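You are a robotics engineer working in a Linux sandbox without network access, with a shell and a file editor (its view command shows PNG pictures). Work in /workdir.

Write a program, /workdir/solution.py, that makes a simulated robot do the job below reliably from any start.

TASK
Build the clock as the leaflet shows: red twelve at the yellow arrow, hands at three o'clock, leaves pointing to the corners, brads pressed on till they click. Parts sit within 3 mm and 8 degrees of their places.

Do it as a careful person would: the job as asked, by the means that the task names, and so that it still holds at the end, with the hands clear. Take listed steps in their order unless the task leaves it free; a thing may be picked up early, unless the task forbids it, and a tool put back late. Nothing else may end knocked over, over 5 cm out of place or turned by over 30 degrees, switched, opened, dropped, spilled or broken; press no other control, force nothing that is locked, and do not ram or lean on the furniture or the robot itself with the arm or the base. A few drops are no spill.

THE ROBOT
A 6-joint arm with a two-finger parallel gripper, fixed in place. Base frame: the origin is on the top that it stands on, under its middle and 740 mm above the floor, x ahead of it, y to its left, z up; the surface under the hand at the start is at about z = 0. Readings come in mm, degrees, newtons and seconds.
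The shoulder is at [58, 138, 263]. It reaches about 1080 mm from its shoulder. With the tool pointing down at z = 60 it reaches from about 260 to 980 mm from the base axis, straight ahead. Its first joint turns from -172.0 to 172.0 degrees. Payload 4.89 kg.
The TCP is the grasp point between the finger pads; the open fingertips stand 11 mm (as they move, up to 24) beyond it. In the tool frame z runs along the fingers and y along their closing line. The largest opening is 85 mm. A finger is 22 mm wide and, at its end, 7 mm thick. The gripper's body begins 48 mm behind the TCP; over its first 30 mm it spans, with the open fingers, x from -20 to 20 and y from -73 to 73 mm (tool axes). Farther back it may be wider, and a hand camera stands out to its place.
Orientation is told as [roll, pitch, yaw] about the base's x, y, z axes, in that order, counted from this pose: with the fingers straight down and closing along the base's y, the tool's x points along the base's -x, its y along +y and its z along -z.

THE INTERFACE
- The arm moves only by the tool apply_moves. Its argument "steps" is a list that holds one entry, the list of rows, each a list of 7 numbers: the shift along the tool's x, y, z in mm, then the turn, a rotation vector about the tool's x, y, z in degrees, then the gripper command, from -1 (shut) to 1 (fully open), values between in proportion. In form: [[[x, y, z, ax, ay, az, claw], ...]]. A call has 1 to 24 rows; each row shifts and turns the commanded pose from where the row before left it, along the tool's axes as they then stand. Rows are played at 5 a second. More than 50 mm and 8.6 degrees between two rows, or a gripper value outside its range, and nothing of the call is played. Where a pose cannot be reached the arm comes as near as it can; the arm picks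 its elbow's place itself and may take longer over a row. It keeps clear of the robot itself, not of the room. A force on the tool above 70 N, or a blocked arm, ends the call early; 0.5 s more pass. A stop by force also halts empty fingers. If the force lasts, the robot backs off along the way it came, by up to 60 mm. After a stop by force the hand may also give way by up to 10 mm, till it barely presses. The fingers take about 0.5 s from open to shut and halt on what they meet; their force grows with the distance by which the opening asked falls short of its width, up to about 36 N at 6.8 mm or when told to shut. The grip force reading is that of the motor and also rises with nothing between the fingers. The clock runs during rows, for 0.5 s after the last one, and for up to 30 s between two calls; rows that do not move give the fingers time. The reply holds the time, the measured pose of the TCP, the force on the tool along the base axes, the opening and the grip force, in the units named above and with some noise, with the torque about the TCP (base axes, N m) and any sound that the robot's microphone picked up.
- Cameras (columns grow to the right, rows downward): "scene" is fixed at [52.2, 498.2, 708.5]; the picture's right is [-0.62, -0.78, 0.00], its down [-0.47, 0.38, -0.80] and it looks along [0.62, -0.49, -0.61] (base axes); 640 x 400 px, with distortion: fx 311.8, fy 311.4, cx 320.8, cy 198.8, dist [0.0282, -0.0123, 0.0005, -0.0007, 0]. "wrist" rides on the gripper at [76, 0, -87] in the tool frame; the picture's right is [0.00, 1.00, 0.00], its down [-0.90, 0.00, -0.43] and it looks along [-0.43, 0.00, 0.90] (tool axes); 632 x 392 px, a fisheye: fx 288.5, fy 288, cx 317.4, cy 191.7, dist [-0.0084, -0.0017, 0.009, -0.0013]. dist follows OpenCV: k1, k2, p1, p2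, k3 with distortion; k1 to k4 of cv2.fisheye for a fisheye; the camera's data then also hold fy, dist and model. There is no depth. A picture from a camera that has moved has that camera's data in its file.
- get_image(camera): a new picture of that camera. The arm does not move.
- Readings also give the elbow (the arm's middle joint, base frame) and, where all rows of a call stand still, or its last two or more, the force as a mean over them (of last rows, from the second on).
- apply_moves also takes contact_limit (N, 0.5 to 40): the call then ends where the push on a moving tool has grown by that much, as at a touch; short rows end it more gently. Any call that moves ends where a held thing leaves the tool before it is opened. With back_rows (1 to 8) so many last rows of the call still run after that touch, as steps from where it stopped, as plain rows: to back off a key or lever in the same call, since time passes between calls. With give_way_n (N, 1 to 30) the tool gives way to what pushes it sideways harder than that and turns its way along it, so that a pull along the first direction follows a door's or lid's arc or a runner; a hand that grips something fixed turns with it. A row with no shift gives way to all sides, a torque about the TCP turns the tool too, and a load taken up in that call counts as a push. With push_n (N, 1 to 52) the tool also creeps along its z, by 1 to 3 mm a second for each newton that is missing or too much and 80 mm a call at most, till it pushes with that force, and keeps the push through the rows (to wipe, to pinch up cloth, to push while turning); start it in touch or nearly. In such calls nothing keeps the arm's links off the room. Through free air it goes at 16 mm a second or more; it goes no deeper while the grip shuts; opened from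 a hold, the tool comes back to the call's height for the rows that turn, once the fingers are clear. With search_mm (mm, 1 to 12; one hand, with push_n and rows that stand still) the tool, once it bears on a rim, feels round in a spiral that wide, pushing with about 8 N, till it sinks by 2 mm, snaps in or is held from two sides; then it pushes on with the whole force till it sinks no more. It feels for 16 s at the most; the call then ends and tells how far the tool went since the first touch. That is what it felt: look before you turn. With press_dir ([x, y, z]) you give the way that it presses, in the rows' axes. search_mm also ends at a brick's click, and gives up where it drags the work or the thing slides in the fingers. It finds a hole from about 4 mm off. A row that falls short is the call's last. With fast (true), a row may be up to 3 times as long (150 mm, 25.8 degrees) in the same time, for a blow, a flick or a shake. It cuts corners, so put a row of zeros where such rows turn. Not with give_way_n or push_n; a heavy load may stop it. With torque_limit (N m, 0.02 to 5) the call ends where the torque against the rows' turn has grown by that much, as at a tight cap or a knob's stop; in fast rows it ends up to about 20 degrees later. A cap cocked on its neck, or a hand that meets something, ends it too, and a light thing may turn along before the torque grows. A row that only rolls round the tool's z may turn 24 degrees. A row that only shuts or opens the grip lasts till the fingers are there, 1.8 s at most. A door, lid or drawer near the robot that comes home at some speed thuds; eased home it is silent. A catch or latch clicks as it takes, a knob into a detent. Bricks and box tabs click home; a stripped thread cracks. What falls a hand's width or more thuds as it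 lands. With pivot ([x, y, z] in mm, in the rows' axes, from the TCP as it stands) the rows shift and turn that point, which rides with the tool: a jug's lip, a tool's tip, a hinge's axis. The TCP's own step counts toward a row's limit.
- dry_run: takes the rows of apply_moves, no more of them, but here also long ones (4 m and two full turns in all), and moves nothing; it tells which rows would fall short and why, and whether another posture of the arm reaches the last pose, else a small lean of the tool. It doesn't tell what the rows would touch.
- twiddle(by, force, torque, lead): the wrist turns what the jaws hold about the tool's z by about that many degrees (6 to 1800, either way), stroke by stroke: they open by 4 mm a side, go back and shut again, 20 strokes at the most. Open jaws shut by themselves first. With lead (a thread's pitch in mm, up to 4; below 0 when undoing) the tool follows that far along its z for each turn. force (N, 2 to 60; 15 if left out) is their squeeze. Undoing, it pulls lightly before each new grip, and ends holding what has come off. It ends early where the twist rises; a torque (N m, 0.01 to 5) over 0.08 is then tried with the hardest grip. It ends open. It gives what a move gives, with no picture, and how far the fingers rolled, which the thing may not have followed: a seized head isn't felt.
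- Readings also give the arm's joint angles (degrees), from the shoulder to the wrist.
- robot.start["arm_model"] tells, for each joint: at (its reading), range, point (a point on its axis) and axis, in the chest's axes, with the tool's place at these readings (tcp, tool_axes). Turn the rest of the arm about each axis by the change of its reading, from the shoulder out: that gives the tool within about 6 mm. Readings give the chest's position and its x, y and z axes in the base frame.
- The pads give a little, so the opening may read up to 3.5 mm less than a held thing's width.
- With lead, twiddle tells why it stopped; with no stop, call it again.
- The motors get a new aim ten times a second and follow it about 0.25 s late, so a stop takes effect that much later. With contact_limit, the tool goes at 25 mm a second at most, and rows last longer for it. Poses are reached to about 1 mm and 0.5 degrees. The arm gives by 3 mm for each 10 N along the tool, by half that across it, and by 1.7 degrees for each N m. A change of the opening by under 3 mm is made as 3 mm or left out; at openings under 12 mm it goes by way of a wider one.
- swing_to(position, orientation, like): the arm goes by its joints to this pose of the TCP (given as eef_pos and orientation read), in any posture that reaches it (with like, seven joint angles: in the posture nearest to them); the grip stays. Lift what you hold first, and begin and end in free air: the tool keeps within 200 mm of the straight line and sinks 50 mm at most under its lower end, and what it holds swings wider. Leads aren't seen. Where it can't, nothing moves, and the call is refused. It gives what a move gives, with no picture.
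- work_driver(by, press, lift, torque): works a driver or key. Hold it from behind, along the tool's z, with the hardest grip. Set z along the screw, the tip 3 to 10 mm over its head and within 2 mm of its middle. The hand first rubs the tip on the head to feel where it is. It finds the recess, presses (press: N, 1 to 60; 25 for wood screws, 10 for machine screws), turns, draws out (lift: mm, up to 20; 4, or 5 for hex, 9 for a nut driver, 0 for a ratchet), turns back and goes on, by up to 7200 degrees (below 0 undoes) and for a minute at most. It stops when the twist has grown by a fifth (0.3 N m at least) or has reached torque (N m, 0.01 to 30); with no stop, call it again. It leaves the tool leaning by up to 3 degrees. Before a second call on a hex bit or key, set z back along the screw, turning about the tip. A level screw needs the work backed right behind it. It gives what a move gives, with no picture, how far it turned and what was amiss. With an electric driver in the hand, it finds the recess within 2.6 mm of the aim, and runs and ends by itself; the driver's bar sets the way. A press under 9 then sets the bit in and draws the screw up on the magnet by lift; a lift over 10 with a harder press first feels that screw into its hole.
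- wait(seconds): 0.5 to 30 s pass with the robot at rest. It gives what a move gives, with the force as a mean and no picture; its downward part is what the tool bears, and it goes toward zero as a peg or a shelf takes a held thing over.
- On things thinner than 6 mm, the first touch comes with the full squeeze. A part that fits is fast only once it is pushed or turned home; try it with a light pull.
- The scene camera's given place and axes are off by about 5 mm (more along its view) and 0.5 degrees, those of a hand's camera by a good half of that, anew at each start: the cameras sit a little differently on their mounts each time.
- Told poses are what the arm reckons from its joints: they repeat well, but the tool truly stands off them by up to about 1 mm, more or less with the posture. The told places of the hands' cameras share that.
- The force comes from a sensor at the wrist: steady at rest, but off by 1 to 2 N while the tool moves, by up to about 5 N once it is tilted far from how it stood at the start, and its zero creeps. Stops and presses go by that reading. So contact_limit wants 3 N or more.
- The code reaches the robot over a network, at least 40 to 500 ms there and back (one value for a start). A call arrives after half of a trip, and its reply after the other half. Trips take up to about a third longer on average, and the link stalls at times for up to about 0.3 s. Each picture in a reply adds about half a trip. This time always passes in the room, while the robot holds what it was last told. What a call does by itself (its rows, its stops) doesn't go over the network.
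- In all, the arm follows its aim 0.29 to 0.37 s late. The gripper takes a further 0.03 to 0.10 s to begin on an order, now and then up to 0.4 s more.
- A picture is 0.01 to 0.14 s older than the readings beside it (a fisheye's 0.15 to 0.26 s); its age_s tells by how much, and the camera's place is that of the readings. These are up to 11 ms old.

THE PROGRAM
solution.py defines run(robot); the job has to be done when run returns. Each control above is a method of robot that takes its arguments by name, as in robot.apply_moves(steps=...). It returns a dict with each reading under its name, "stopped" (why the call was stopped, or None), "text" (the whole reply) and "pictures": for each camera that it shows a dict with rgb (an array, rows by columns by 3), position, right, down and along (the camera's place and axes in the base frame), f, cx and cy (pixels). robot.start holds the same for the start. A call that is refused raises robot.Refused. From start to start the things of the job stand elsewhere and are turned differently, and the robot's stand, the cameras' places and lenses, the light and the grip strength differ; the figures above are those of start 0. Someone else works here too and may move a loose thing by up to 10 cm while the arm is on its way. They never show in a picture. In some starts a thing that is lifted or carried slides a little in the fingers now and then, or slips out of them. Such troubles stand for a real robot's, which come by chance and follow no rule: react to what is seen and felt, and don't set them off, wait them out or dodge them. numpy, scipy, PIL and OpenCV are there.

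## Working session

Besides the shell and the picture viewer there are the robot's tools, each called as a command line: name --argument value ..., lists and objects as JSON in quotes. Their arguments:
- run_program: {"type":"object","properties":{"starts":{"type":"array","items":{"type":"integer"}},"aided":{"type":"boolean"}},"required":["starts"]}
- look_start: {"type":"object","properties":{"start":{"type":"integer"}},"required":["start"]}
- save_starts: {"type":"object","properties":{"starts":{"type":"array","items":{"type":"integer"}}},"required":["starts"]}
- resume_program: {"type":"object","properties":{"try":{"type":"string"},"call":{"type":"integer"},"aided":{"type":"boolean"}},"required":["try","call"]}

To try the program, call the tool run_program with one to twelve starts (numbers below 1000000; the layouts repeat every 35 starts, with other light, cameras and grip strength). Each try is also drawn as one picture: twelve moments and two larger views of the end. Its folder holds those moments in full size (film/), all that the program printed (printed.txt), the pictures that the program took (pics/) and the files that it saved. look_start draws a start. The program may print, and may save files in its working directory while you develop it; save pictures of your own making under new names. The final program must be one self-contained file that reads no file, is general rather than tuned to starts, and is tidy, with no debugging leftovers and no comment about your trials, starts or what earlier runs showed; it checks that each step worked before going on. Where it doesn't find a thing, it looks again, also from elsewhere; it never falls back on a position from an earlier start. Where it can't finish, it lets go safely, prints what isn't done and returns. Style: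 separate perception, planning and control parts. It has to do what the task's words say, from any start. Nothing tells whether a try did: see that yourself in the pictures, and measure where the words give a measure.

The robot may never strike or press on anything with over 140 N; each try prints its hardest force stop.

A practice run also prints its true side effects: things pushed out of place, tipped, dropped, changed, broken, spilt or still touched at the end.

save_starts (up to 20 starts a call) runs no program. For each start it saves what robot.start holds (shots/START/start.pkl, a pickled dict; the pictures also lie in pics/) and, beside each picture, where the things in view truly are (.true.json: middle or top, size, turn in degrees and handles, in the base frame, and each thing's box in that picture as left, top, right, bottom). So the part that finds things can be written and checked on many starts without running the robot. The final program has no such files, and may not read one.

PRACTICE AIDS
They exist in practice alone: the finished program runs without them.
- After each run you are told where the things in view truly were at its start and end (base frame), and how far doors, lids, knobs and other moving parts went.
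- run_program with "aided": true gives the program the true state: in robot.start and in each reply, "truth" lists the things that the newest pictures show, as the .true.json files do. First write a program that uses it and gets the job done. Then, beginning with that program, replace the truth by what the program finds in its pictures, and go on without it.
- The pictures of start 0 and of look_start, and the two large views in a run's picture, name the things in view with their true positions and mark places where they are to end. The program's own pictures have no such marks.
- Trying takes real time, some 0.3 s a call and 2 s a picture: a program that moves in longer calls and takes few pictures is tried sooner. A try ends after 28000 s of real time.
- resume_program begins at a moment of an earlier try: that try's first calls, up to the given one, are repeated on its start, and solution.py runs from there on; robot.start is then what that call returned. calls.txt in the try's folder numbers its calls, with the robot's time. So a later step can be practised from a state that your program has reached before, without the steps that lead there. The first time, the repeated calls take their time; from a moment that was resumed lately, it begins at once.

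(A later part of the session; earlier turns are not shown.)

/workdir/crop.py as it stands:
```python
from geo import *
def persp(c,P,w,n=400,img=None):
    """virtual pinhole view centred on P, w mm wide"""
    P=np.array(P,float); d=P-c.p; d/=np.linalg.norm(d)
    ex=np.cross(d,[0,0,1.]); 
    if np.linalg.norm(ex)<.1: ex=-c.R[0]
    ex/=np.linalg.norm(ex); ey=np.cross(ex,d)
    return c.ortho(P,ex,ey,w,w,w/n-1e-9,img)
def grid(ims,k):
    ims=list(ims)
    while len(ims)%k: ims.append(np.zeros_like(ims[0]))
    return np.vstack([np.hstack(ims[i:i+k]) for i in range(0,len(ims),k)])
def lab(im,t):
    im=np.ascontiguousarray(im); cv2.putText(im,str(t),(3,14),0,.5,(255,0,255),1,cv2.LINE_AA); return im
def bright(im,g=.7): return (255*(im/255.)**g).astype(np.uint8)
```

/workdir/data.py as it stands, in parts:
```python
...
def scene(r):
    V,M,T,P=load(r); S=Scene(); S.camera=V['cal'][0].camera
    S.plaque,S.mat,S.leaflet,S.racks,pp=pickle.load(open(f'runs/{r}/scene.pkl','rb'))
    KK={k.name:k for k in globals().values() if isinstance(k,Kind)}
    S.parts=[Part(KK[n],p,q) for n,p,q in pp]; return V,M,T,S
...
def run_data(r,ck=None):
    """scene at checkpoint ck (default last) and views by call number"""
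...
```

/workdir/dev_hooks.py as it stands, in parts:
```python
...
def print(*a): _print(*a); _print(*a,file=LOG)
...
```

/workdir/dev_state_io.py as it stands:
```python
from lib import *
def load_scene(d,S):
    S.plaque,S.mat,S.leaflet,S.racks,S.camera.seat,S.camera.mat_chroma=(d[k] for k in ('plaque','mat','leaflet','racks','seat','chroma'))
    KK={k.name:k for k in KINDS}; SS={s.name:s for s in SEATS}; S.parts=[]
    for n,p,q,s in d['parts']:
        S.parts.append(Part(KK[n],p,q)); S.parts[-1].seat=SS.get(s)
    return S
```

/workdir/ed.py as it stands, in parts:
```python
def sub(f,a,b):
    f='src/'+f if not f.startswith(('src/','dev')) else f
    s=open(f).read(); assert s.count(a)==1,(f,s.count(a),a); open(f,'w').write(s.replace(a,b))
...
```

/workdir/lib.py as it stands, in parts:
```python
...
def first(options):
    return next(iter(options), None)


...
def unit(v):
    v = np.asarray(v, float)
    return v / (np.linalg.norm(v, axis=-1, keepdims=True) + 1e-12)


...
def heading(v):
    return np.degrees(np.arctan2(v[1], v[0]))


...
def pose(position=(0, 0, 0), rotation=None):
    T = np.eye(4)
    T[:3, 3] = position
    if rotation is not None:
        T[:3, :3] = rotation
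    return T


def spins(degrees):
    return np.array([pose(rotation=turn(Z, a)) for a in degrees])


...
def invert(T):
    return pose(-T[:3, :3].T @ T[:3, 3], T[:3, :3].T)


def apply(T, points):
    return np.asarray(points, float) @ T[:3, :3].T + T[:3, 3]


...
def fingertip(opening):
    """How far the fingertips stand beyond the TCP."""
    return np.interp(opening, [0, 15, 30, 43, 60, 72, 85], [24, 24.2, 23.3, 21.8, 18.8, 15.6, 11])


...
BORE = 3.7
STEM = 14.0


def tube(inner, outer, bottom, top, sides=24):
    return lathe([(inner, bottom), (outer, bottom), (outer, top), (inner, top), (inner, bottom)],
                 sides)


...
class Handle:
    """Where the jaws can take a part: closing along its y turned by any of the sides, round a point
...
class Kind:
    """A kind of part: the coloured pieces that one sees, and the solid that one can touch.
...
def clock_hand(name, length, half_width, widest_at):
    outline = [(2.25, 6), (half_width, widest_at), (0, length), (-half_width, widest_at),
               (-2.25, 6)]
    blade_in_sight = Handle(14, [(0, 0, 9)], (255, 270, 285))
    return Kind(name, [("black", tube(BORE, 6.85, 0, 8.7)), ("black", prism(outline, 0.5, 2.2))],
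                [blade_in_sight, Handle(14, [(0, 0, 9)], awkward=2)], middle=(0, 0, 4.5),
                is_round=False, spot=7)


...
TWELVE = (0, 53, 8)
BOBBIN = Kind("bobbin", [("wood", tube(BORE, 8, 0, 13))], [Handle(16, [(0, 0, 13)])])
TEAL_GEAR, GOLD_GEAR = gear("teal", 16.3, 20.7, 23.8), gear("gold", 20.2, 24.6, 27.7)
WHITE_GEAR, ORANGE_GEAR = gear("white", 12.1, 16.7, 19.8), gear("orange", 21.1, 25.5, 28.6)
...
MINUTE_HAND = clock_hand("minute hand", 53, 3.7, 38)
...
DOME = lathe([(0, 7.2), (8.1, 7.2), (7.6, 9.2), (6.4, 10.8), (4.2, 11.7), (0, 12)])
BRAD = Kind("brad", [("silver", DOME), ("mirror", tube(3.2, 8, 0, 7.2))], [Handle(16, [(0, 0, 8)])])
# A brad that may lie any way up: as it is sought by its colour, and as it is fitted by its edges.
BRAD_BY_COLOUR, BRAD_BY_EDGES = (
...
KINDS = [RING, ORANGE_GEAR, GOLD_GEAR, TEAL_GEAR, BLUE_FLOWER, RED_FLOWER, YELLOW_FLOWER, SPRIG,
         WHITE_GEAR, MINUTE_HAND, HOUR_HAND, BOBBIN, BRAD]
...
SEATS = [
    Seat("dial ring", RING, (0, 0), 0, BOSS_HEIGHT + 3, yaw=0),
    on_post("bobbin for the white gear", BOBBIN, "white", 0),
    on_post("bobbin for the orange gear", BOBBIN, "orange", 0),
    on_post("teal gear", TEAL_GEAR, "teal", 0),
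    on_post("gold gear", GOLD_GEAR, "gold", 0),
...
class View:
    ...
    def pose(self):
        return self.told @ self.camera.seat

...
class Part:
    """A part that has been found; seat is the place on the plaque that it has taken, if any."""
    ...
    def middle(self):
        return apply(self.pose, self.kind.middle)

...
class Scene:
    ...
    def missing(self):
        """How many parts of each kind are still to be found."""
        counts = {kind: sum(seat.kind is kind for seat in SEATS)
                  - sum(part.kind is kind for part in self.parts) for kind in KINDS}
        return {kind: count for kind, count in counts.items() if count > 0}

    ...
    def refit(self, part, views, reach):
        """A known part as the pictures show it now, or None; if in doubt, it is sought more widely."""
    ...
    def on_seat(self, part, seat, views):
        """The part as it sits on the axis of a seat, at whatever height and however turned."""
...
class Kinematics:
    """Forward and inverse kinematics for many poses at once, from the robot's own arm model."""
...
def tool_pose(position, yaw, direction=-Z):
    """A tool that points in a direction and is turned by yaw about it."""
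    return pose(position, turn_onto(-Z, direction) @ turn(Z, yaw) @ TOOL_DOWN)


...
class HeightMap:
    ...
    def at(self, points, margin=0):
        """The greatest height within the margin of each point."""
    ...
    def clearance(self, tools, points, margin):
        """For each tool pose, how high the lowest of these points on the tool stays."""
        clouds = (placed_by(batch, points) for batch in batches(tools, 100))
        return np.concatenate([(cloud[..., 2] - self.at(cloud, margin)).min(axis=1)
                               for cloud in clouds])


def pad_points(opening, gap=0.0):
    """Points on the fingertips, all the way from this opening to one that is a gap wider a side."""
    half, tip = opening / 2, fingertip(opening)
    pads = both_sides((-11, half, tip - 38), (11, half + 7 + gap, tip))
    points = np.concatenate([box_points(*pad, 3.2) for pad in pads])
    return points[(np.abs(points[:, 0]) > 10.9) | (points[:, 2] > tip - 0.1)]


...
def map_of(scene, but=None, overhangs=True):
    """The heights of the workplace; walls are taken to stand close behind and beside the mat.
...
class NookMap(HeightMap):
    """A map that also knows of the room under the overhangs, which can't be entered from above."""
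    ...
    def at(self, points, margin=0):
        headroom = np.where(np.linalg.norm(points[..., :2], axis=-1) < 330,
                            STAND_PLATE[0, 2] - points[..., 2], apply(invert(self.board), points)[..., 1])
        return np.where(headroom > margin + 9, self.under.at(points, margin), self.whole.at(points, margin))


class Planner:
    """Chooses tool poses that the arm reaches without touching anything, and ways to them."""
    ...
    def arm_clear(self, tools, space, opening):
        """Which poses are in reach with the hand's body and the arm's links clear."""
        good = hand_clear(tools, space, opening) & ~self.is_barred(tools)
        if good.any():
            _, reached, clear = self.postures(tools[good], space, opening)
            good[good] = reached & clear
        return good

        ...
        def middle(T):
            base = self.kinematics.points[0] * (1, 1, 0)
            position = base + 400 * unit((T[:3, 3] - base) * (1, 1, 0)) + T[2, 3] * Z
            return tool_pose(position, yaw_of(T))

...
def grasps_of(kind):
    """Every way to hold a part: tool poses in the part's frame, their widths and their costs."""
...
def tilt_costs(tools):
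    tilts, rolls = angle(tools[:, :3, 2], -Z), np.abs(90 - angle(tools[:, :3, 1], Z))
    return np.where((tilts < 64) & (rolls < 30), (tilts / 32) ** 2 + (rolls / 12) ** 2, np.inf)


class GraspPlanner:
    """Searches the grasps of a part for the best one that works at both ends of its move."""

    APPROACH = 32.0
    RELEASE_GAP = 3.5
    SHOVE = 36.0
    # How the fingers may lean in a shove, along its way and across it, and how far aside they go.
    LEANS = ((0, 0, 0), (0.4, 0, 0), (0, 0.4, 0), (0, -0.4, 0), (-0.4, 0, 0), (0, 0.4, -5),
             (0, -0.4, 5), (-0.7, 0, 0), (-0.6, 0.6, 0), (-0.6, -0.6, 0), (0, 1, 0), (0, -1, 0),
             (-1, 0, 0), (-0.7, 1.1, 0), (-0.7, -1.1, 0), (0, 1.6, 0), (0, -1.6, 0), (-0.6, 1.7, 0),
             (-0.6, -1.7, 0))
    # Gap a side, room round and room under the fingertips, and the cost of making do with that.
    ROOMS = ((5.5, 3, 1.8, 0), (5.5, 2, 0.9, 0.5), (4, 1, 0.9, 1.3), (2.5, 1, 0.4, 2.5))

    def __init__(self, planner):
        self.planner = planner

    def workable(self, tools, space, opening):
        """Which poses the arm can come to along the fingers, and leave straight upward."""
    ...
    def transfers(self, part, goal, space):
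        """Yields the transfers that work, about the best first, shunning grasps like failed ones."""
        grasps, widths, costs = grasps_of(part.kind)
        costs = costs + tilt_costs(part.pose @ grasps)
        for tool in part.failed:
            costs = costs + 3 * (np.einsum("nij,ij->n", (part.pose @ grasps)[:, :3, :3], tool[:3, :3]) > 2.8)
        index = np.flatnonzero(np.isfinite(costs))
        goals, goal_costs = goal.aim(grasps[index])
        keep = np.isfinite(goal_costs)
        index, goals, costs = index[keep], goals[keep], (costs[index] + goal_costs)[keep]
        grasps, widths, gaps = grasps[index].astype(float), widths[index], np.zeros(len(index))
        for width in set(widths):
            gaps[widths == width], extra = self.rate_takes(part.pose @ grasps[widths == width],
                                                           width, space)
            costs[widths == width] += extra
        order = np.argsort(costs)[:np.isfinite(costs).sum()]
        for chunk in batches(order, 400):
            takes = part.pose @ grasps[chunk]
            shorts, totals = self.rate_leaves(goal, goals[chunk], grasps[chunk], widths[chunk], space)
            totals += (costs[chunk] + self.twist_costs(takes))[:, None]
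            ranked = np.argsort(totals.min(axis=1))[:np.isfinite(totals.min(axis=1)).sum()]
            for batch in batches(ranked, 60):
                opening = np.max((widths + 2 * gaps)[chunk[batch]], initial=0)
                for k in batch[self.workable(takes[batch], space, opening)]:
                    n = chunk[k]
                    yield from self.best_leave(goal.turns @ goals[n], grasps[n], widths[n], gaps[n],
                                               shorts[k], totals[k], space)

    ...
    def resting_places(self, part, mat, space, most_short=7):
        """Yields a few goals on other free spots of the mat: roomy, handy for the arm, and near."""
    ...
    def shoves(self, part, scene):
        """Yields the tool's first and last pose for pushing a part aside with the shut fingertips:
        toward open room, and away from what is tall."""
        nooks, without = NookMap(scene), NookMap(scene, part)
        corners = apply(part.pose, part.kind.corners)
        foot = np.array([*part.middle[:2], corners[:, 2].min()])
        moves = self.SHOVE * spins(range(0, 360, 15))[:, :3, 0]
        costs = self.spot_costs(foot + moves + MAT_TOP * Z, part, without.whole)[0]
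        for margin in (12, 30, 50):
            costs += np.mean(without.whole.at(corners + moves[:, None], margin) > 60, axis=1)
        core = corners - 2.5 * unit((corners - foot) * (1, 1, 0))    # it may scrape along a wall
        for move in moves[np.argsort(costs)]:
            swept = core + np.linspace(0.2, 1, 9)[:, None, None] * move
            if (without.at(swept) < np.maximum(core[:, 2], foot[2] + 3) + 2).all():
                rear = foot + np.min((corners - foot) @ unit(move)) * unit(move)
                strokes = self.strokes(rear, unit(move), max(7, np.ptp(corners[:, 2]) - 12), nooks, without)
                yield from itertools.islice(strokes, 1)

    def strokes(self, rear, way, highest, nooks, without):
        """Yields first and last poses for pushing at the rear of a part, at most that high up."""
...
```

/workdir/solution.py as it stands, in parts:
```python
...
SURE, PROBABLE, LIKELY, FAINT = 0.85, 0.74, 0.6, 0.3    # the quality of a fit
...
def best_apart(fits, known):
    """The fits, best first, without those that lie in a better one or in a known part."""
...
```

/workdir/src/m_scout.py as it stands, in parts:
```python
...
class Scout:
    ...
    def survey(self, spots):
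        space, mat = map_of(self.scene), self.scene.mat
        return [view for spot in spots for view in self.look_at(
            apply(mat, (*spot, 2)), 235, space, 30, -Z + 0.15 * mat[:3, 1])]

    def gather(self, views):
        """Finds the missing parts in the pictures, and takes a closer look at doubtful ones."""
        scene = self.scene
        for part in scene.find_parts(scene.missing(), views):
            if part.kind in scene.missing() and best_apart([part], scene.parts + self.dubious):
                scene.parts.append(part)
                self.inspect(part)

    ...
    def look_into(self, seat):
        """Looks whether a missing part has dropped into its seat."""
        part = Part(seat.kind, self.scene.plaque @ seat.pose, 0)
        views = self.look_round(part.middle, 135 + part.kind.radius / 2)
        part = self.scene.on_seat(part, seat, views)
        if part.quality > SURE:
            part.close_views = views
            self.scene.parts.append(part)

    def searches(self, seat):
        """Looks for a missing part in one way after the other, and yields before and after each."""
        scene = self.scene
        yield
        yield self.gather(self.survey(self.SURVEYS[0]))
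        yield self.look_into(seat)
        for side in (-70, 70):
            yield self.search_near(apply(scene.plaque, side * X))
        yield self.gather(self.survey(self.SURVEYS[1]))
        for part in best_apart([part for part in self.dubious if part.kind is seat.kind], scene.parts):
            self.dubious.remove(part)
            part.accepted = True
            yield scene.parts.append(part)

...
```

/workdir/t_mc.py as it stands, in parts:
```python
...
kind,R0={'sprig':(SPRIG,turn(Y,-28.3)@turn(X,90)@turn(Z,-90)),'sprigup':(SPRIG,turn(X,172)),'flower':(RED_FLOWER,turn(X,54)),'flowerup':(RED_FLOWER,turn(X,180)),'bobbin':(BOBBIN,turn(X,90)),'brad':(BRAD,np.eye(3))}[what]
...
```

View /workdir/v/a.png

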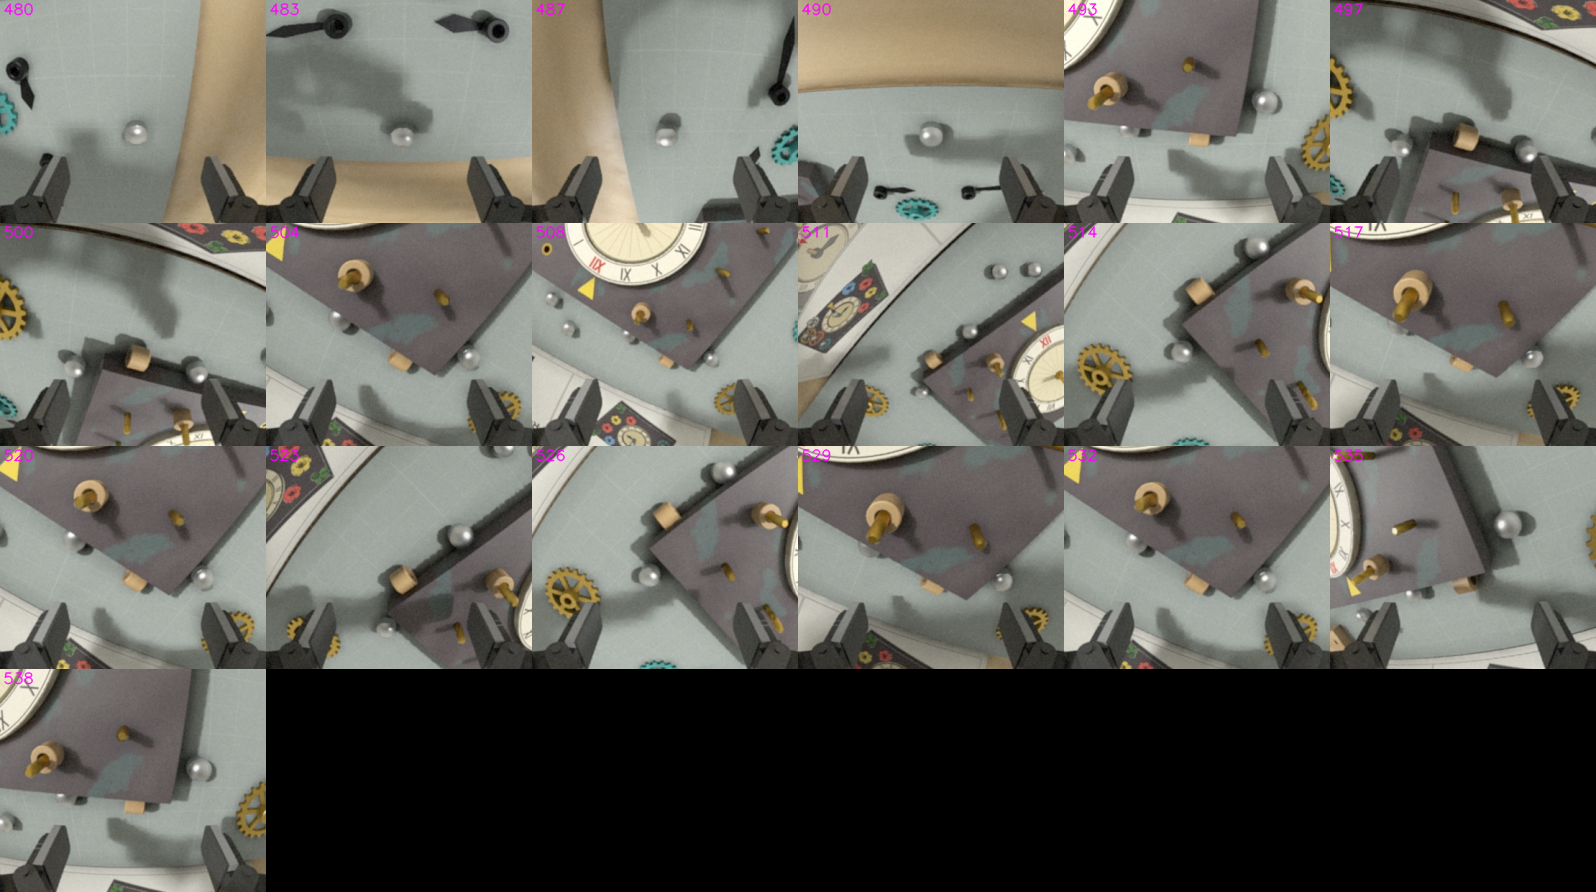

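```bash
cd /workdir && cat t_mc.py; cat build.sh; ./build.sh; cat > t_b.py <<'E'
import lib; lib.note=lambda *a:None
from data import *
S,V=run_data('061_start325',979)
G=GraspPlanner(Planner(Kinematics(V.C[979]['start'])))
p=[p for p in S.parts if p.kind is BOBBIN and p.seat is None][0]
print(p.pose, apply(invert(S.plaque),p.middle))
for q in S.parts: print(q.kind.name, apply(invert(S.plaque),q.middle).round())
nooks, without = NookMap(S), NookMap(S, p)
corners = apply(p.pose, p.kind.corners)
foot = np.array([*p.middle[:2], corners[:, 2].min()])
moves = G.SHOVE * spins(range(0, 360, 15))[:, :3, 0]
core = corners - 2.5 * unit((corners - foot) * (1, 1, 0))
for move in moves:
    swept = core + np.linspace(0.2, 1, 9)[:, None, None] * move
    ok=(without.at(swept) < np.maximum(core[:, 2], foot[2] + 3) + 2).all()
    rear = foot + np.min((corners - foot) @ unit(move)) * unit(move)
    print((S.plaque[:3,:3].T@move).round(), ok, ok and len(list(G.strokes(rear, unit(move), 7, nooks, without))), ok and len(list(G.strokes(rear, unit(move), 10, nooks, without))))
E
OMP_NUM_THREADS=1 python3 t_b.py
```

```text
import lib; lib.note=lambda *a:None
from data import *
import sys,time,collections
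run,ck,what,N=sys.argv[1],int(sys.argv[2]),sys.argv[3],int(sys.argv[4])
S,V=run_data(run,ck); P=Planner(Kinematics(V.C[ck]['start'])); G=GraspPlanner(P)
kind,R0={'sprig':(SPRIG,turn(Y,-28.3)@turn(X,90)@turn(Z,-90)),'sprigup':(SPRIG,turn(X,172)),'flower':(RED_FLOWER,turn(X,54)),'flowerup':(RED_FLOWER,turn(X,180)),'bobbin':(BOBBIN,turn(X,90)),'brad':(BRAD,np.eye(3))}[what]
seat=[s for s in SEATS if s.kind is kind][-1]
S.parts=[p for p in S.parts if not(p.kind is kind and (p.seat is None or p.seat is seat))]
base=map_of(S); rng=np.random.default_rng(int(sys.argv[5]) if len(sys.argv)>5 else 0); res=collections.Counter(); surf=surface_points(kind.solid,2)
class FakeScout: pass
n=0
while n<N:
    R=turn(Z,rng.uniform(0,360))@R0
    if kind is SPRIG and rng.random()<.5: R=R@turn(Y,180)
    if what=='sprigup': R=turn(Z,rng.uniform(0,360))@R0
    m=np.array([rng.uniform(-400,400),rng.uniform(-190,240),0]); c=apply(S.mat,m); fl=S.floor_at(c)[0]
    T=pose(c,R); T[2,3]+=fl-apply(T,kind.corners)[:,2].min(); pts=apply(T,surf)
    if (base.at(pts)>pts[:,2]+.5).any() or np.ptp(S.floor_at(pts[pts[:,2]<fl+2]))>0 or not(base.at(pts,15)>fl+1).any(): continue
    if np.linalg.norm(c[:2]-(60,0))<230: continue
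    n+=1; part=Part(kind,T,1); S.parts.append(part); space=map_of(S,part); t0=time.time()
    t=first(t for sw in ((0,105) if kind is SPRIG else (0,)) for t in G.transfers(part,Assembling(seat,S.plaque,sw),space)); how='direct'
    if t is None: t=first(t for g in G.resting_places(part,S.mat,space) for t in G.transfers(part,g,space)); how='lay'
    if t is None: how='shove' if first(G.shoves(part,S)) else 'NONE'
    res[how,t and round(t.width)]+=1; S.parts.remove(part)
    if how in('NONE','shove'): print(how,m[:2],'floor',round(fl),'y',S.mat[:3,:3].T@R[:,1],'z',S.mat[:3,:3].T@R[:,2],'r',round(np.linalg.norm(c[:2]-(60,0))),round(time.time()-t0,1))
print(sorted(res.items(),key=str)); print('racks',[apply(invert(S.mat),r[:3,3]) for r in S.racks],'leaflet',apply(invert(S.mat),S.leaflet[:3,3]),'plaque',apply(invert(S.mat),S.plaque[:3,3]))
#!/bin/bash
# usage: build.sh [extra dev file]   -> solution.py
cd /workdir
python3 - "$@" <<'P'
import glob,sys
parts=[open(f).read().strip('\n') for f in sorted(glob.glob('src/[a-z]_*.py'))]
lib='\n\n\n'.join(parts)+'\n'
open('lib.py','w').write(lib)
open('solution.py','w').write(lib+''.join('\n\n'+open(f).read() for f in sys.argv[1:]))
P
[[   0.02    0.09    1.    533.03]
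 [  -0.1     0.99   -0.09 -402.17]
 [  -0.99   -0.1     0.03   16.17]
 [   0.      0.      0.      1.  ]] [-107.48  102.58  -12.34]
orange gear [-449.  113.  -15.]
gold gear [-218.  104.  -13.]
teal gear [-228.  -29.  -13.]
blue flower [212.  38.  -6.]
red flower [388. 258.  -5.]
red flower [219. 228. -13.]
yellow flower [353. 271. -17.]
leaf sprig [353.   4.   2.]
leaf sprig [319. 271. -15.]
white gear [-352.  -53.  -14.]
minute hand [-276.  -72.  -15.]
hour hand [-192.  -63.  -16.]
brad [-148.   73.  -14.]
brad [  3. 136. -14.]
brad [ 37. 116. -14.]
brad [-59.  96. -14.]
brad [-235. -144.  -14.]
dial ring [1. 0. 3.]
bobbin [-55.  69.   6.]
bobbin [-107.  103.  -12.]
[-36.  -4.   0.] False False False
[-34. -13.   0.] False False False
[-29. -21.   0.] False False False
[-23. -28.   0.] False False False
[-15. -33.   0.] False False False
[ -6. -36.   0.] False False False
[  4. -36.   0.] False False False
[ 13. -34.   0.] False False False
[ 21. -29.   0.] False False False
[ 28. -23.   0.] False False False
[ 33. -15.   0.] False False False
[36. -6.  0.] False False False
[36.  4.  0.] True 0 0
[34. 13.  0.] True 0 0
[29. 21.  0.] True 0 0
[23. 28.  0.] True 0 0
[15. 33.  0.] True 0 0
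[ 6. 36.  0.] True 0 0
[-4. 36.  0.] True 0 0
[-13.  34.   0.] True 0 0
[-21.  29.   0.] True 0 0
[-28.  23.   0.] True 0 0
[-33.  15.   0.] True 0 0
[-36.   6.   0.] True 0 0
```

```bash
cd /workdir && cat >> t_b.py <<'E'
print('leaflet',apply(invert(S.leaflet),p.middle))
for move in moves[[23,12]]:
  way=unit(move); rear = foot + np.min((corners - foot) @ way) * way; aside=np.cross(Z,way)
  for ahead, across, shift in G.LEANS[:8]+((0,0,5),(0,0,-5)):
    tips = np.array([[tool_pose(rear + along * way + shift * aside, heading(way) + side,
                                ahead * way + across * aside - Z) for along in (-back, G.SHOVE)]
                     for side in (90, -90, 0, 180) for back in (11, 18, 26)])
    ends = tips @ pose(-fingertip(0) * Z)
    paths = np.linspace(ends[:, 0], ends[:, 1], 12, axis=1)
    room = without.clearance(paths.reshape(-1, 4, 4), pad_points(0), 2).reshape(len(ends), -1)
    lacks = 1.5 - np.minimum(room.min(axis=1), nooks.clearance(ends[:, 0], pad_points(0), 2))
    ends[..., 2, 3] += lacks[:, None]
    print(ahead,across,shift,lacks.round(),G.planner.arm_clear(ends[:,0],without,0)*1)
E
OMP_NUM_THREADS=1 python3 t_b.py | tail -21
```

```text
leaflet [-89.07 -75.71  16.37]
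0 0 0 [22. 22. 22. 22. 22. 22. 22. 22. 22. 22. 22. 22.] [1 1 1 1 1 1 1 1 1 1 1 1]
0.4 0 0 [25. 25. 25. 25. 25. 25. 26. 26. 26. 26. 26. 26.] [1 1 1 1 1 1 1 1 1 1 1 1]
0 0.4 0 [21. 21. 21. 21. 21. 21. 21. 22. 23. 21. 22. 23.] [0 0 0 1 1 1 1 1 1 1 1 1]
0 -0.4 0 [26. 26. 26. 26. 26. 26. 25. 25. 25. 25. 25. 25.] [1 1 1 1 1 1 1 1 1 1 1 1]
-0.4 0 0 [25. 25. 25. 25. 25. 25. 26. 26. 26. 26. 26. 26.] [1 1 1 1 1 1 1 1 1 1 1 1]
0 0.4 -5 [19. 19. 20. 19. 19. 20. 19. 19. 20. 19. 19. 20.] [0 0 0 1 1 1 1 1 1 1 1 1]
0 -0.4 5 [26. 26. 26. 26. 26. 26. 25. 25. 25. 25. 25. 25.] [1 1 1 1 1 1 1 1 1 1 1 1]
-0.7 0 0 [26. 26. 26. 26. 26. 26. 28. 28. 28. 28. 28. 28.] [1 1 1 1 1 1 1 1 1 1 1 1]
0 0 5 [22. 22. 22. 22. 22. 22. 22. 22. 22. 22. 22. 22.] [1 1 1 1 1 1 1 1 1 1 1 1]
0 0 -5 [22. 22. 22. 22. 22. 22. 22. 22. 22. 22. 22. 22.] [1 1 1 1 1 1 1 1 1 1 1 1]
0 0 0 [22. 22. 22. 22. 22. 22. 22. 22. 22. 22. 22. 22.] [1 1 1 1 1 1 1 1 1 1 1 1]
0.4 0 0 [25. 25. 25. 25. 25. 25. 26. 26. 26. 26. 26. 26.] [1 1 1 1 1 1 1 1 1 1 1 1]
0 0.4 0 [26. 26. 26. 26. 26. 26. 25. 25. 25. 25. 25. 25.] [1 1 1 1 1 1 1 1 1 1 1 1]
0 -0.4 0 [20. 20. 20. 20. 20. 20. 20. 20. 20. 20. 20. 20.] [1 1 1 0 0 0 1 1 1 1 1 1]
-0.4 0 0 [25. 25. 25. 25. 25. 25. 26. 26. 26. 26. 26. 26.] [1 1 1 1 1 1 1 1 1 1 1 1]
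0 0.4 -5 [26. 26. 26. 26. 26. 26. 25. 25. 25. 25. 25. 25.] [1 1 1 1 1 1 1 1 1 1 1 1]
0 -0.4 5 [18. 18. 18. 18. 18. 18. 18.  4.  4. 18.  4.  4.] [1 1 1 0 0 0 0 0 0 0 0 0]
-0.7 0 0 [26. 26. 26. 26. 26. 26. 28. 28. 28. 28. 28. 28.] [1 1 1 1 1 1 1 1 1 1 1 1]
0 0 5 [22. 22. 22. 22. 22. 22. 18.  1.  1. 18.  1.  1.] [1 1 1 1 1 1 1 1 1 1 1 1]
0 0 -5 [22. 22. 22. 22. 22. 22. 22. 22. 22. 22. 22. 22.] [1 1 1 1 1 1 1 1 1 1 1 1]
```

```bash
cd /workdir && cp -r src src_v39 && cat > e1.py <<'E'
from ed import *
sub('src/i_grasps.py','''    LEANS = ((0, 0, 0), (0.4, 0, 0), (0, 0.4, 0), (0, -0.4, 0), (-0.4, 0, 0), (0, 0.4, -5),
             (0, -0.4, 5), (-0.7, 0, 0), (-0.6, 0.6, 0), (-0.6, -0.6, 0), (0, 1, 0), (0, -1, 0),
             (-1, 0, 0), (-0.7, 1.1, 0), (-0.7, -1.1, 0), (0, 1.6, 0), (0, -1.6, 0), (-0.6, 1.7, 0),
             (-0.6, -1.7, 0))''','''    LEANS = ((0, 0, 0), (0.4, 0, 0), (0, 0.4, 0), (0, -0.4, 0), (-0.4, 0, 0), (0, 0, 5), (0, 0, -5),
             (0, 0.4, -5), (0, -0.4, 5), (-0.7, 0, 0), (-0.6, 0.6, 0), (-0.6, -0.6, 0), (0, 1, 0),
             (0, -1, 0), (-1, 0, 0), (-0.7, 1.1, 0), (-0.7, -1.1, 0), (0, 1.6, 0), (0, -1.6, 0),
             (-0.6, 1.7, 0), (-0.6, -1.7, 0))''')
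sub('src/i_grasps.py','moves = self.SHOVE * spins(range(0, 360, 15))[:, :3, 0]','moves = self.SHOVE * (scene.plaque @ spins(range(0, 360, 15)))[:, :3, 0]')
sub('src/c_parts.py','''BOBBIN = Kind("bobbin", [("wood", tube(BORE, 8, 0, 13))], [Handle(16, [(0, 0, 13)])])''','''BOBBIN = Kind("bobbin", [("wood", tube(BORE, 8, 0, 13))],
              [Handle(16, [(0, 0, 13)]), Handle(13, [(0, -5, 5)], [0], 6.5, awkward=8, endways=True)])''')
E
cat ed.py; PYTHONPATH=. python3 e1.py; ./build.sh
cat > t_b.py <<'E'
import lib; lib.note=lambda *a:None
from data import *
S,V=run_data('061_start325',979)
G=GraspPlanner(Planner(Kinematics(V.C[979]['start'])))
p=[p for p in S.parts if p.kind is BOBBIN and p.seat is None][0]
print(first(G.shoves(p,S)))
space=map_of(S,p)
t=first(t for g in G.resting_places(p,S.mat,space) for t in G.transfers(p,g,space))
print(t.width,t.gap,p.pose@t.grasp,t.goal,t.goal@t.grasp,t.short)
print(np.unique(grasps_of(BOBBIN)[1],return_counts=True))
S,V=run_data('061_start332',1571)
for vs in ([1484,1490],[1496,1502]):
  for seat in SEATS[8:14]:
    part=Part(seat.kind,S.plaque@seat.pose,0); q=S.on_seat(part,seat,[V[n] for n in vs]); print(seat.name,round(q.quality,2),(q.pose-part.pose)[:3,3])
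E
OMP_NUM_THREADS=1 python3 t_b.py
```

```text
def sub(f,a,b):
    f='src/'+f if not f.startswith(('src/','dev')) else f
    s=open(f).read(); assert s.count(a)==1,(f,s.count(a),a); open(f,'w').write(s.replace(a,b))
def between(f,a,b,new):
    f='src/'+f if not f.startswith(('src/','dev')) else f
    s=open(f).read(); i=s.index(a); j=s.index(b,i) if b else len(s); open(f,'w').write(s[:i]+new+s[j:])
None
13 5.5 [[   0.09    1.      0.03  538.23]
 [   1.     -0.09    0.   -410.24]
 [   0.01    0.03   -1.     36.  ]
 [   0.      0.      0.      1.  ]] [[   0.09   -0.86    0.5   622.76]
 [  -0.05    0.5     0.87 -175.73]
 [  -0.99   -0.1     0.     15.99]
 [   0.      0.      0.      1.  ]] [[  -0.87    0.5    -0.    632.5 ]
 [   0.5     0.87    0.   -173.85]
 [  -0.     -0.     -1.     35.66]
 [   0.      0.      0.      1.  ]] 0.0
(array([13, 16]), array([  7272, 115920]))
minute hand 0.63 [ 0.62 -0.27 -6.25]
brad of the teal gear 0.22 [-0.47 -0.68 -1.64]
brad of the gold gear 0.15 [-0.03 -0.12  5.97]
brad of the white gear 0.58 [ 0.4  -0.54 -6.51]
brad of the orange gear 0.21 [-0.72  0.5   4.64]
brad of the hands 0.15 [-0.57  0.36  1.34]
minute hand 0.64 [ 0.64 -0.49 -5.75]
brad of the teal gear 0.29 [-0.34 -1.25 -0.71]
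brad of the gold gear 0.17 [-0.03 -0.03  6.31]
brad of the white gear 0.56 [ 0.64 -0.29 -6.31]
brad of the orange gear 0.21 [-0.84  0.45  4.7 ]
brad of the hands 0.15 [-0.46  0.38  1.29]
```

```bash
cd /workdir && cat > e1.py <<'E'
from ed import *
sub('src/c_parts.py','''BRAD = Kind("brad", [("silver", DOME), ("mirror", tube(3.2, 8, 0, 7.2))], [Handle(16, [(0, 0, 8)])])''','''BRAD = Kind("brad", [("silver", DOME), ("mirror", tube(3.2, 8, 0, 7.2))],
            [Handle(16, [(0, 0, 8)]), Handle(12, [(0, -4, 4)], [0], 6, awkward=8, endways=True)])''')
sub('src/c_parts.py','''                [blade_in_sight, Handle(14, [(0, 0, 9)], awkward=2)], middle=(0, 0, 4.5),''','''                [blade_in_sight, Handle(14, [(0, 0, 9)], awkward=2), by_blade], middle=(0, 0, 4.5),''')
sub('src/c_parts.py','''    blade_in_sight = Handle(14, [(0, 0, 9)], (255, 270, 285))
''','''    blade_in_sight = Handle(14, [(0, 0, 9)], (255, 270, 285))
    by_blade = Handle(2 * half_width, [(widest_at, 0.5, 2.5)], [90], awkward=LAST_RESORT)
''')
sub('src/c_parts.py','''STEM = 14.0
''','''STEM = 14.0
LAST_RESORT = 30    # how awkward a handle is that serves only for a part that has given trouble
''')
sub('src/i_grasps.py','''        costs = costs + tilt_costs(part.pose @ grasps)
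''','''        costs = np.where((costs < LAST_RESORT) | (part.troubles > 2), costs, np.inf)
        costs += tilt_costs(part.pose @ grasps)
''')
sub('src/i_grasps.py','''            costs = costs + 3 * (np.einsum''','''            costs += 3 * (np.einsum''')
E
PYTHONPATH=. python3 e1.py; ./build.sh
cat > t_b.py <<'E'
import lib; lib.note=lambda *a:None
from data import *
for k in KINDS: g=grasps_of(k); print(k.name,len(g[1]),np.sort(g[2])[[0,-1]],(g[2]>=30).sum())
S,V=run_data('061_start332',1571)
G=GraspPlanner(Planner(Kinematics(V.C[1571]['start'])))
p=[p for p in S.parts if p.kind is MINUTE_HAND][0]
for vs in ([1484,1490],[1496,1502],[1560,1563]):
    p.pose=S.refit(p,[V[n] for n in vs],18).pose; p.troubles=3; print(p.tilt,invert(S.plaque)@p.pose)
    space=map_of(S,p)
    t=first(t for g in G.resting_places(p,S.mat,space) for t in G.transfers(p,g,space))
    print(t and (t.width,t.gap,p.pose@t.grasp,t.goal,t.short))
E
OMP_NUM_THREADS=1 python3 t_b.py
```

```text
dial ring 13584 [0.   5.45] 0
orange gear 49512 [0.62 8.7 ] 0
gold gear 49512 [0.62 8.7 ] 0
teal gear 49512 [0.62 8.7 ] 0
blue flower 103536 [0. 7.] 0
red flower 103536 [0. 7.] 0
yellow flower 103536 [0. 7.] 0
leaf sprig 35566 [ 0.07 15.8 ] 0
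white gear 49512 [0.62 8.7 ] 0
minute hand 33909 [ 0.   32.35] 1397
hour hand 30409 [ 0.   32.35] 1253
bobbin 123192 [ 0.  12.8] 0
brad 77428 [ 0.  11.8] 0
39.14511778444701 [[  0.19   0.91  -0.38 -51.66]
 [ -0.78   0.37   0.51  41.57]
 [  0.6    0.2    0.78   4.55]
 [  0.     0.     0.     1.  ]]
None
38.86374575465524 [[  0.18   0.9   -0.38 -51.72]
 [ -0.79   0.37   0.5   41.63]
 [  0.59   0.21   0.78   4.64]
 [  0.     0.     0.     1.  ]]
None
38.73813151475067 [[  0.2    0.91  -0.37 -51.78]
 [ -0.78   0.37   0.5   41.71]
 [  0.6    0.19   0.78   4.01]
 [  0.     0.     0.     1.  ]]
None
```

```bash
cd /workdir && cat > e1.py <<'E'
from ed import *
sub('src/c_parts.py','''awkward=2), by_blade], middle''','''awkward=2)], middle''')
sub('src/c_parts.py','''    by_blade = Handle(2 * half_width, [(widest_at, 0.5, 2.5)], [90], awkward=LAST_RESORT)
''','')
sub('src/c_parts.py','''LAST_RESORT = 30    # how awkward a handle is that serves only for a part that has given trouble
''','')
sub('src/i_grasps.py','''        costs = np.where((costs < LAST_RESORT) | (part.troubles > 2), costs, np.inf)
        costs += tilt_costs(part.pose @ grasps)
''','''        costs = costs + tilt_costs(part.pose @ grasps)
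''')
sub('src/m_scout.py','''        """Looks for a missing part in one way after the other, and yields before and after each."""
        scene = self.scene
        yield
        yield self.gather(self.survey(self.SURVEYS[0]))
        yield self.look_into(seat)
''','''        """Looks for a missing part in one way after the other, and yields after each."""
        scene = self.scene
        yield seat.kind in scene.missing() and self.look_into(seat)
        yield self.gather(self.survey(self.SURVEYS[0]))
''')
E
PYTHONPATH=. python3 e1.py; grep -n "" runs/061_start334/log.txt | sed -n 1,70p | cut -c1-160; cat src/k_arm.py
```

```text
1:    SURVEY 31 17
2:== #84 dial ring t=119 cpu=67/246MB
3:    88 take dial ring [353.81 -49.49   8.35] 0.0 w 20 5.5 tilt 0.0 0.09 tip [-26.    45.03   2.5 ] short 5.33
4:    93 measure 1.41 [ 0.08 -0.28 -0.52] 0.0
5:    93 measured [ 0.14 -0.28 -0.35] [-0. -0. -0.] T:[ 0.   0.8 -0. ] yaw-0.4 tilt 0/0
6:    95 grip 18.9 43.7 [-0.21 -0.41 -0.6 ]
7:DROPPED dial ring [562.6 111.4 117.6] 7 10
8:== #101 search t=144 cpu=68/246MB
9:dial ring: the part has slipped out of the fingers
10:    inspect 116 dial ring [483.  89.  51.] True [483.  89.  51.] tilt 19 q 1.23 T:[-0.9  0.5  0.5] yaw-0.0 tilt 19/19
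11:    120 take dial ring [483.85  89.42  47.7 ] 19.02 w 20 5.5 tilt 19.02 0.09 tip [26.   45.03  2.5 ] short 5.36
12:    125 measure 1.24 [-0.03  0.04  0.  ] 0.06
13:    125 gap -0.15
14:    125 measured [-0.    0.04 -0.05] [ 0.06 -0.02 -0.  ] T:[-0.9  0.5  0.5] yaw-0.0 tilt 19/19
15:    128 grip 19.2 44.1 [0.23 0.43 0.21]
16:    132 plaque 0.71 [-0.16  0.25  0.  ] 
17:    135 plaque 0.66 [ 0.05 -0.08  0.  ] 
18:    135 before T:[ 1.5  0.3 -0.2] yaw-2.8 tilt 0/0
19:    135 in hand 0.54 0.55 [-1.78  0.21 -0.  ] -0.0 [-1.63  0.11 -0.04] [-0.   -0.98 -0.  ]
20:    135 after  T:[-0.3  0.1 -0.2] yaw-0.8 tilt 0/0
21:    136 above [-0.44  0.25]
22:    137 height 6.0 5.49 [-0.3  0.2  1.8]
23:    140 plaque 0.71 [-0.09  0.11  0.  ] 
24:    140 on seat 1.1 [-2.1   0.04 -4.23] [0.69 0.51 1.02]
25:    140 seated T:[ 2.2 -0.6  4.6] yaw-1.1 tilt 0/1 T:[ 0.1 -0.5  0.4] yaw-0.1 tilt 0/0
26:== #141 bobbin for the white gear t=204 cpu=72/246MB
27:    inspect 150 bobbin [844. 214.  15.] True [844. 214.  14.] tilt 180 q 1.48 T:[-0.1  0.2  1.4] yaw+0.0 tilt 0/180
28:    154 take bobbin [844.09 213.77  20.12] 180.0 w 16 5.5 tilt 0.0 0.09 tip [ 0.  0. 10.] short 0.0
29:    158 measure 1.43 [0.03 0.07 0.02] 0.0
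30:    158 gap -0.86
31:    158 measured [0.03 0.07 0.02] [-0.  0.  0.] T:[-0.1  0.2  1.4] yaw+0.0 tilt 0/180
32:    160 grip 15.7 44.1 [ 0.03  0.16 -0.02]
33:DROPPED bobbin [600.1 113.9 117.2] 10 13
34:== #166 search t=243 cpu=74/260MB
35:bobbin for the white gear: the part has slipped out of the fingers
36:    inspect 180 bobbin [796. 261.  14.] True [797. 261.  14.] tilt 180 q 1.32 T:[-0.6  0.8  1.3] yaw+0.0 tilt 0/180
37:    184 take bobbin [796.61 261.19  20.16] 180.0 w 16 5.5 tilt 0.0 0.09 tip [ 0. -0. 10.] short 0.0
38:    189 measure 1.4 [ 0.01 -0.03  0.01] 0.0
39:    189 gap -0.83
40:    189 measured [ 0.01 -0.03  0.01] [ 0. -0. -0.] T:[-0.6  0.8  1.3] yaw+0.0 tilt 0/180
41:    191 grip 16.1 43.7 [-0.35  0.57 -0.19]
42:DROPPED bobbin [629.6 134.6 111.3] 4 7
43:== #197 search t=291 cpu=78/260MB
44:bobbin for the white gear: the part has slipped out of the fingers
45:    inspect 211 bobbin [721. 203.  14.] True [721. 203.  14.] tilt 180 q 1.47 T:[-0.5  0.5  1.4] yaw+0.0 tilt 0/180
46:    215 take bobbin [721.46 202.54  20.1 ] 180.0 w 16 5.5 tilt 0.0 0.09 tip [ 0.  0. 10.] short 0.0
47:    220 measure 1.5 [-0.02  0.02 -0.09] 0.0
48:    220 gap -0.99
49:    220 measured [-0.02  0.02 -0.09] [-0. -0.  0.] T:[-0.4  0.4  1.5] yaw+0.0 tilt 0/180
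50:    222 grip 16.1 43.5 [-0.54 -0.22 -0.25]
51:    226 plaque 0.76 [ 0.11 -0.03  0.  ] 
52:    229 plaque 0.75 [-0.01  0.05  0.  ] 
53:    229 before T:[ 0.3 -0.2 -1.6] yaw+0.0 tilt 0/180
54:    229 in hand 0.66 0.69 [ 0.39 -0.03  0.  ] 0.0 [ 0.21 -0.03  0.07] [-0.   -1.72  0.  ]
55:    229 after  T:[ 0.7 -0.1 -1.6] yaw+0.0 tilt 0/180
56:    230 above [-0.07 -0.2 ]
57:    231 height 12.11 1.6 [0.4 0.1 1.6]
58:    234 plaque 0.74 [-0.1  -0.12  0.  ] 
59:    234 on seat 1.33 [-0.7  -0.47 13.03] [ 0.1   0.01 85.89]
60:    241 plaque 0.73 [0.07 0.07 0.  ] 
61:    241 on seat 1.32 [-0.38 -0.36 12.8 ] [ 0.1   0.01 85.95]
62:    241 seated T:[-0.4 -0.3  1.2] yaw+0.0 tilt 0/0 T:[-0.8  1.4  1. ] yaw+0.0 tilt 0/0
63:    245 take bobbin [600.45 113.29  40.29] 0.0 w 16 5.5 tilt 0.0 0.09 tip [0. 0. 2.] short 0.0
64:    249 measure 1.5 [-0.06 -0.04 -0.05] 0.0
65:    249 measured [-0.27 -0.07 -0.  ] [ 0.  0. -0.] T:[-0.2 -0.2  1.2] yaw+0.0 tilt 0/0
66:    253 grip 15.7 43.9 [ 0.55 -0.36 -0.27]
67:    257 plaque 0.75 [ 0.18 -0.39  0.  ] 
68:    257 before T:[-0.2 -0.4 -0.7] yaw+0.0 tilt 1/1
69:    257 in hand 0.59 0.58 [ 1.18 -0.03  0.  ] -0.0 [ 0.67 -0.04  0.88] [ 0.   -1.46 -0.01]
70:    257 after  T:[ 0.9 -0.3 -0.7] yaw+0.0 tilt 1/1
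# ======================================================================================
# Control: moving the arm and the jaws.
# ======================================================================================

class Arm:
    """Plays lists of tool poses on the robot and keeps its latest readings."""

    ROWS_PER_CALL = 24
    STEP, TURN = 44.0, 7.6
    GRAIN = np.array([1, 1, 1, 0.5, 0.5, 0.5])    # the arm moves by whole multiples of these

    def __init__(self, robot):
        self.robot = robot
        self.reply, self.clicks = robot.start, 0
        self.claw = float(np.clip(2 * robot.start["opening"] / WIDEST - 1, -1, 1))

    @property
    def tool(self):
        rotation = Rotation.from_euler("xyz", self.reply["orientation"], degrees=True)
        return pose(self.reply["eef_pos"], rotation.as_matrix() @ TOOL_DOWN)

    @property
    def opening(self):
        return self.reply["opening"]

    @property
    def force(self):
        return np.array(self.reply["force"])

    def holds(self, width):
        """Whether the jaws press on something that is at least this wide."""
        return self.opening > width and self.reply["finger_force"] > 0.8

    @property
    def stopped(self):
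        return bool(self.reply["stopped"]) or any("out of reach" in key for key in self.reply)

    @property
    def jolted(self):
        """Whether the robot stopped for a thing that has only stirred in the jaws."""
        return "left the tool" in self.reply["text"] and self.holds(2)

    def row(self, start, goal):
        change = np.hstack([apply(invert(start), goal[:3, 3]), turn_between(start, goal)])
        return (change / self.GRAIN).round() * self.GRAIN

    def subdivided(self, poses, step):
        """The way from the present pose through these, in steps that fit into one row each."""
        way = []
        for start, goal in zip([self.tool, *poses], poses):
            count = int(max(distance(start, goal) / step,
                            np.linalg.norm(turn_between(start, goal)) / self.TURN)) + 1
            way += [blend(start, goal, k / count) for k in range(1, count + 1)]
        return way

    def rows(self, way):
        rows, last = [], self.tool
        for goal in way:
            row = self.row(last, goal)
            rows.append([*row.tolist(), self.claw])
            last = last @ nudged(np.eye(4), row)
        return rows

    def still(self, count):
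        return [[0.0] * 6 + [self.claw]] * count

    def play(self, rows, **options):
        """Plays the rows; False if the robot stopped on the way."""
        for k in range(0, len(rows), self.ROWS_PER_CALL):
            self.reply = self.robot.apply_moves(steps=[rows[k:k + self.ROWS_PER_CALL]], **options)
            self.clicks += any(sound in str(self.reply.get("heard")) for sound in ("snap", "click"))
            if self.stopped:
                return False
        return True

    def can_follow(self, poses):
        """Whether the robot itself finds all of these poses in reach, one after the other."""
        poses = poses[::-(len(poses) // self.ROWS_PER_CALL + 1)][::-1]
        rows = [[*self.row(a, b).tolist(), self.claw] for a, b in zip([self.tool, *poses], poses)]
        return "would fall short" not in self.robot.dry_run(steps=[rows])

    def move(self, poses, step=STEP, rest=2, **options):
        """Moves through the poses; False if the robot is stopped on the way by more than a jolt."""
        for _ in range(8):
            way = self.subdivided(poses, step)
            if self.play(self.rows(way) + self.still(rest), **options):
                return True
            if not self.jolted:
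                break
            gone = np.argmin([distance(self.tool, T) + np.linalg.norm(turn_between(self.tool, T))
                              for T in way])
            poses = way[min(gone + 1, len(way) - 1):]
        return False

    def reach(self, goal, step=STEP, **options):
        """Moves straight to the goal, and then by what is still amiss."""
        for _ in range(3):
            if not self.move([goal], step, 1, **options):
                return False
            if (np.abs(apply(invert(self.tool), goal[:3, 3])) < 0.6).all():
                break
        return True

    def lift(self, height):
        return self.move([shifted(self.tool, height * Z)], 12, 0)

    def feel_to(self, goal, step=2.5, force=4):
        """Moves slowly to the goal; True if the tool touches something on the way."""
        return not self.move([goal], step, 0, contact_limit=force)

    def press(self, force):
        """Pushes straight down with this force."""
        down = self.tool[:3, :3].T @ -Z
        self.play(self.still(6), push_n=force, press_dir=down.tolist())

    def set_opening(self, opening):
        self.claw = float(np.clip(2 * opening / WIDEST - 1, -1, 1))
        self.play(self.still(4))

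    def squeeze(self, openings):
        """Shuts the jaws to one opening after the other, and a step more if they press on nothing.

        False if what they hold keeps stirring or hardly presses back."""
        jolts = 0
        for opening in openings:
            self.set_opening(opening)
            jolts += self.jolted
        if opening > 20 and not self.holds(0):
            self.set_opening(opening - 3)
            jolts += 1
        return jolts < 2 and self.reply["finger_force"] > 1.3

    def picture(self, camera):
        reply = self.robot.get_image(camera="wrist")
        return View(camera, reply["pictures"]["wrist"], self.tool, self.opening)
```

```bash
cd /workdir && cat > e1.py <<'E'
from ed import *
sub('src/m_scout.py','''        yield seat.kind in scene.missing() and self.look_into(seat)
''','''        yield self.look_into(seat) if seat.kind in scene.missing() else None
''')
sub('src/m_scout.py','''        if part.quality > SURE:
            part.close_views = views
''','''        twins = [other for other in self.scene.parts if other.kind is part.kind]
        if part.quality > SURE and best_apart([part], twins):
            part.close_views = views
''')
E
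PYTHONPATH=. python3 e1.py; ./build.sh; cat final.py; python3 final.py; wc solution.py; awk 'length>110' solution.py | head; grep -n "note(\|truth" solution.py; python3 -m pyflakes solution.py 2>&1 | head; head -30 solution.py; cp -r src src_v40
```

```text
# builds the tidy solution.py: the sources without their note(...) lines
import glob,re
parts=[]
for f in sorted(glob.glob('src/[a-z]_*.py')):
    parts.append('\n'.join(l for l in open(f).read().strip('\n').split('\n') if not re.match(r'\s*note\(',l)))
s='\n\n\n'.join(parts)+'\n'
assert 'note(' not in s and 'truth' not in s
open('solution.py','w').write(s); compile(s,'solution.py','exec'); print(len(s.split('\n')),'lines')
2857 lines
  2856  17295 144581 solution.py
python3.13: No module named pyflakes
import contextlib
import functools
import itertools

import cv2
import numpy as np
from scipy import ndimage, sparse
from scipy.spatial.transform import Rotation

# ======================================================================================
# Geometry.  Lengths are in mm, angles in degrees, poses are 4 x 4 matrices.
# ======================================================================================

X, Y, Z = np.eye(3)
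TOOL_DOWN = np.diag([-1.0, 1.0, -1.0])


def first(options):
    return next(iter(options), None)


def batches(array, size):
    return np.array_split(array, len(array) // size + 1)


def unit(v):
    v = np.asarray(v, float)
    return v / (np.linalg.norm(v, axis=-1, keepdims=True) + 1e-12)
```

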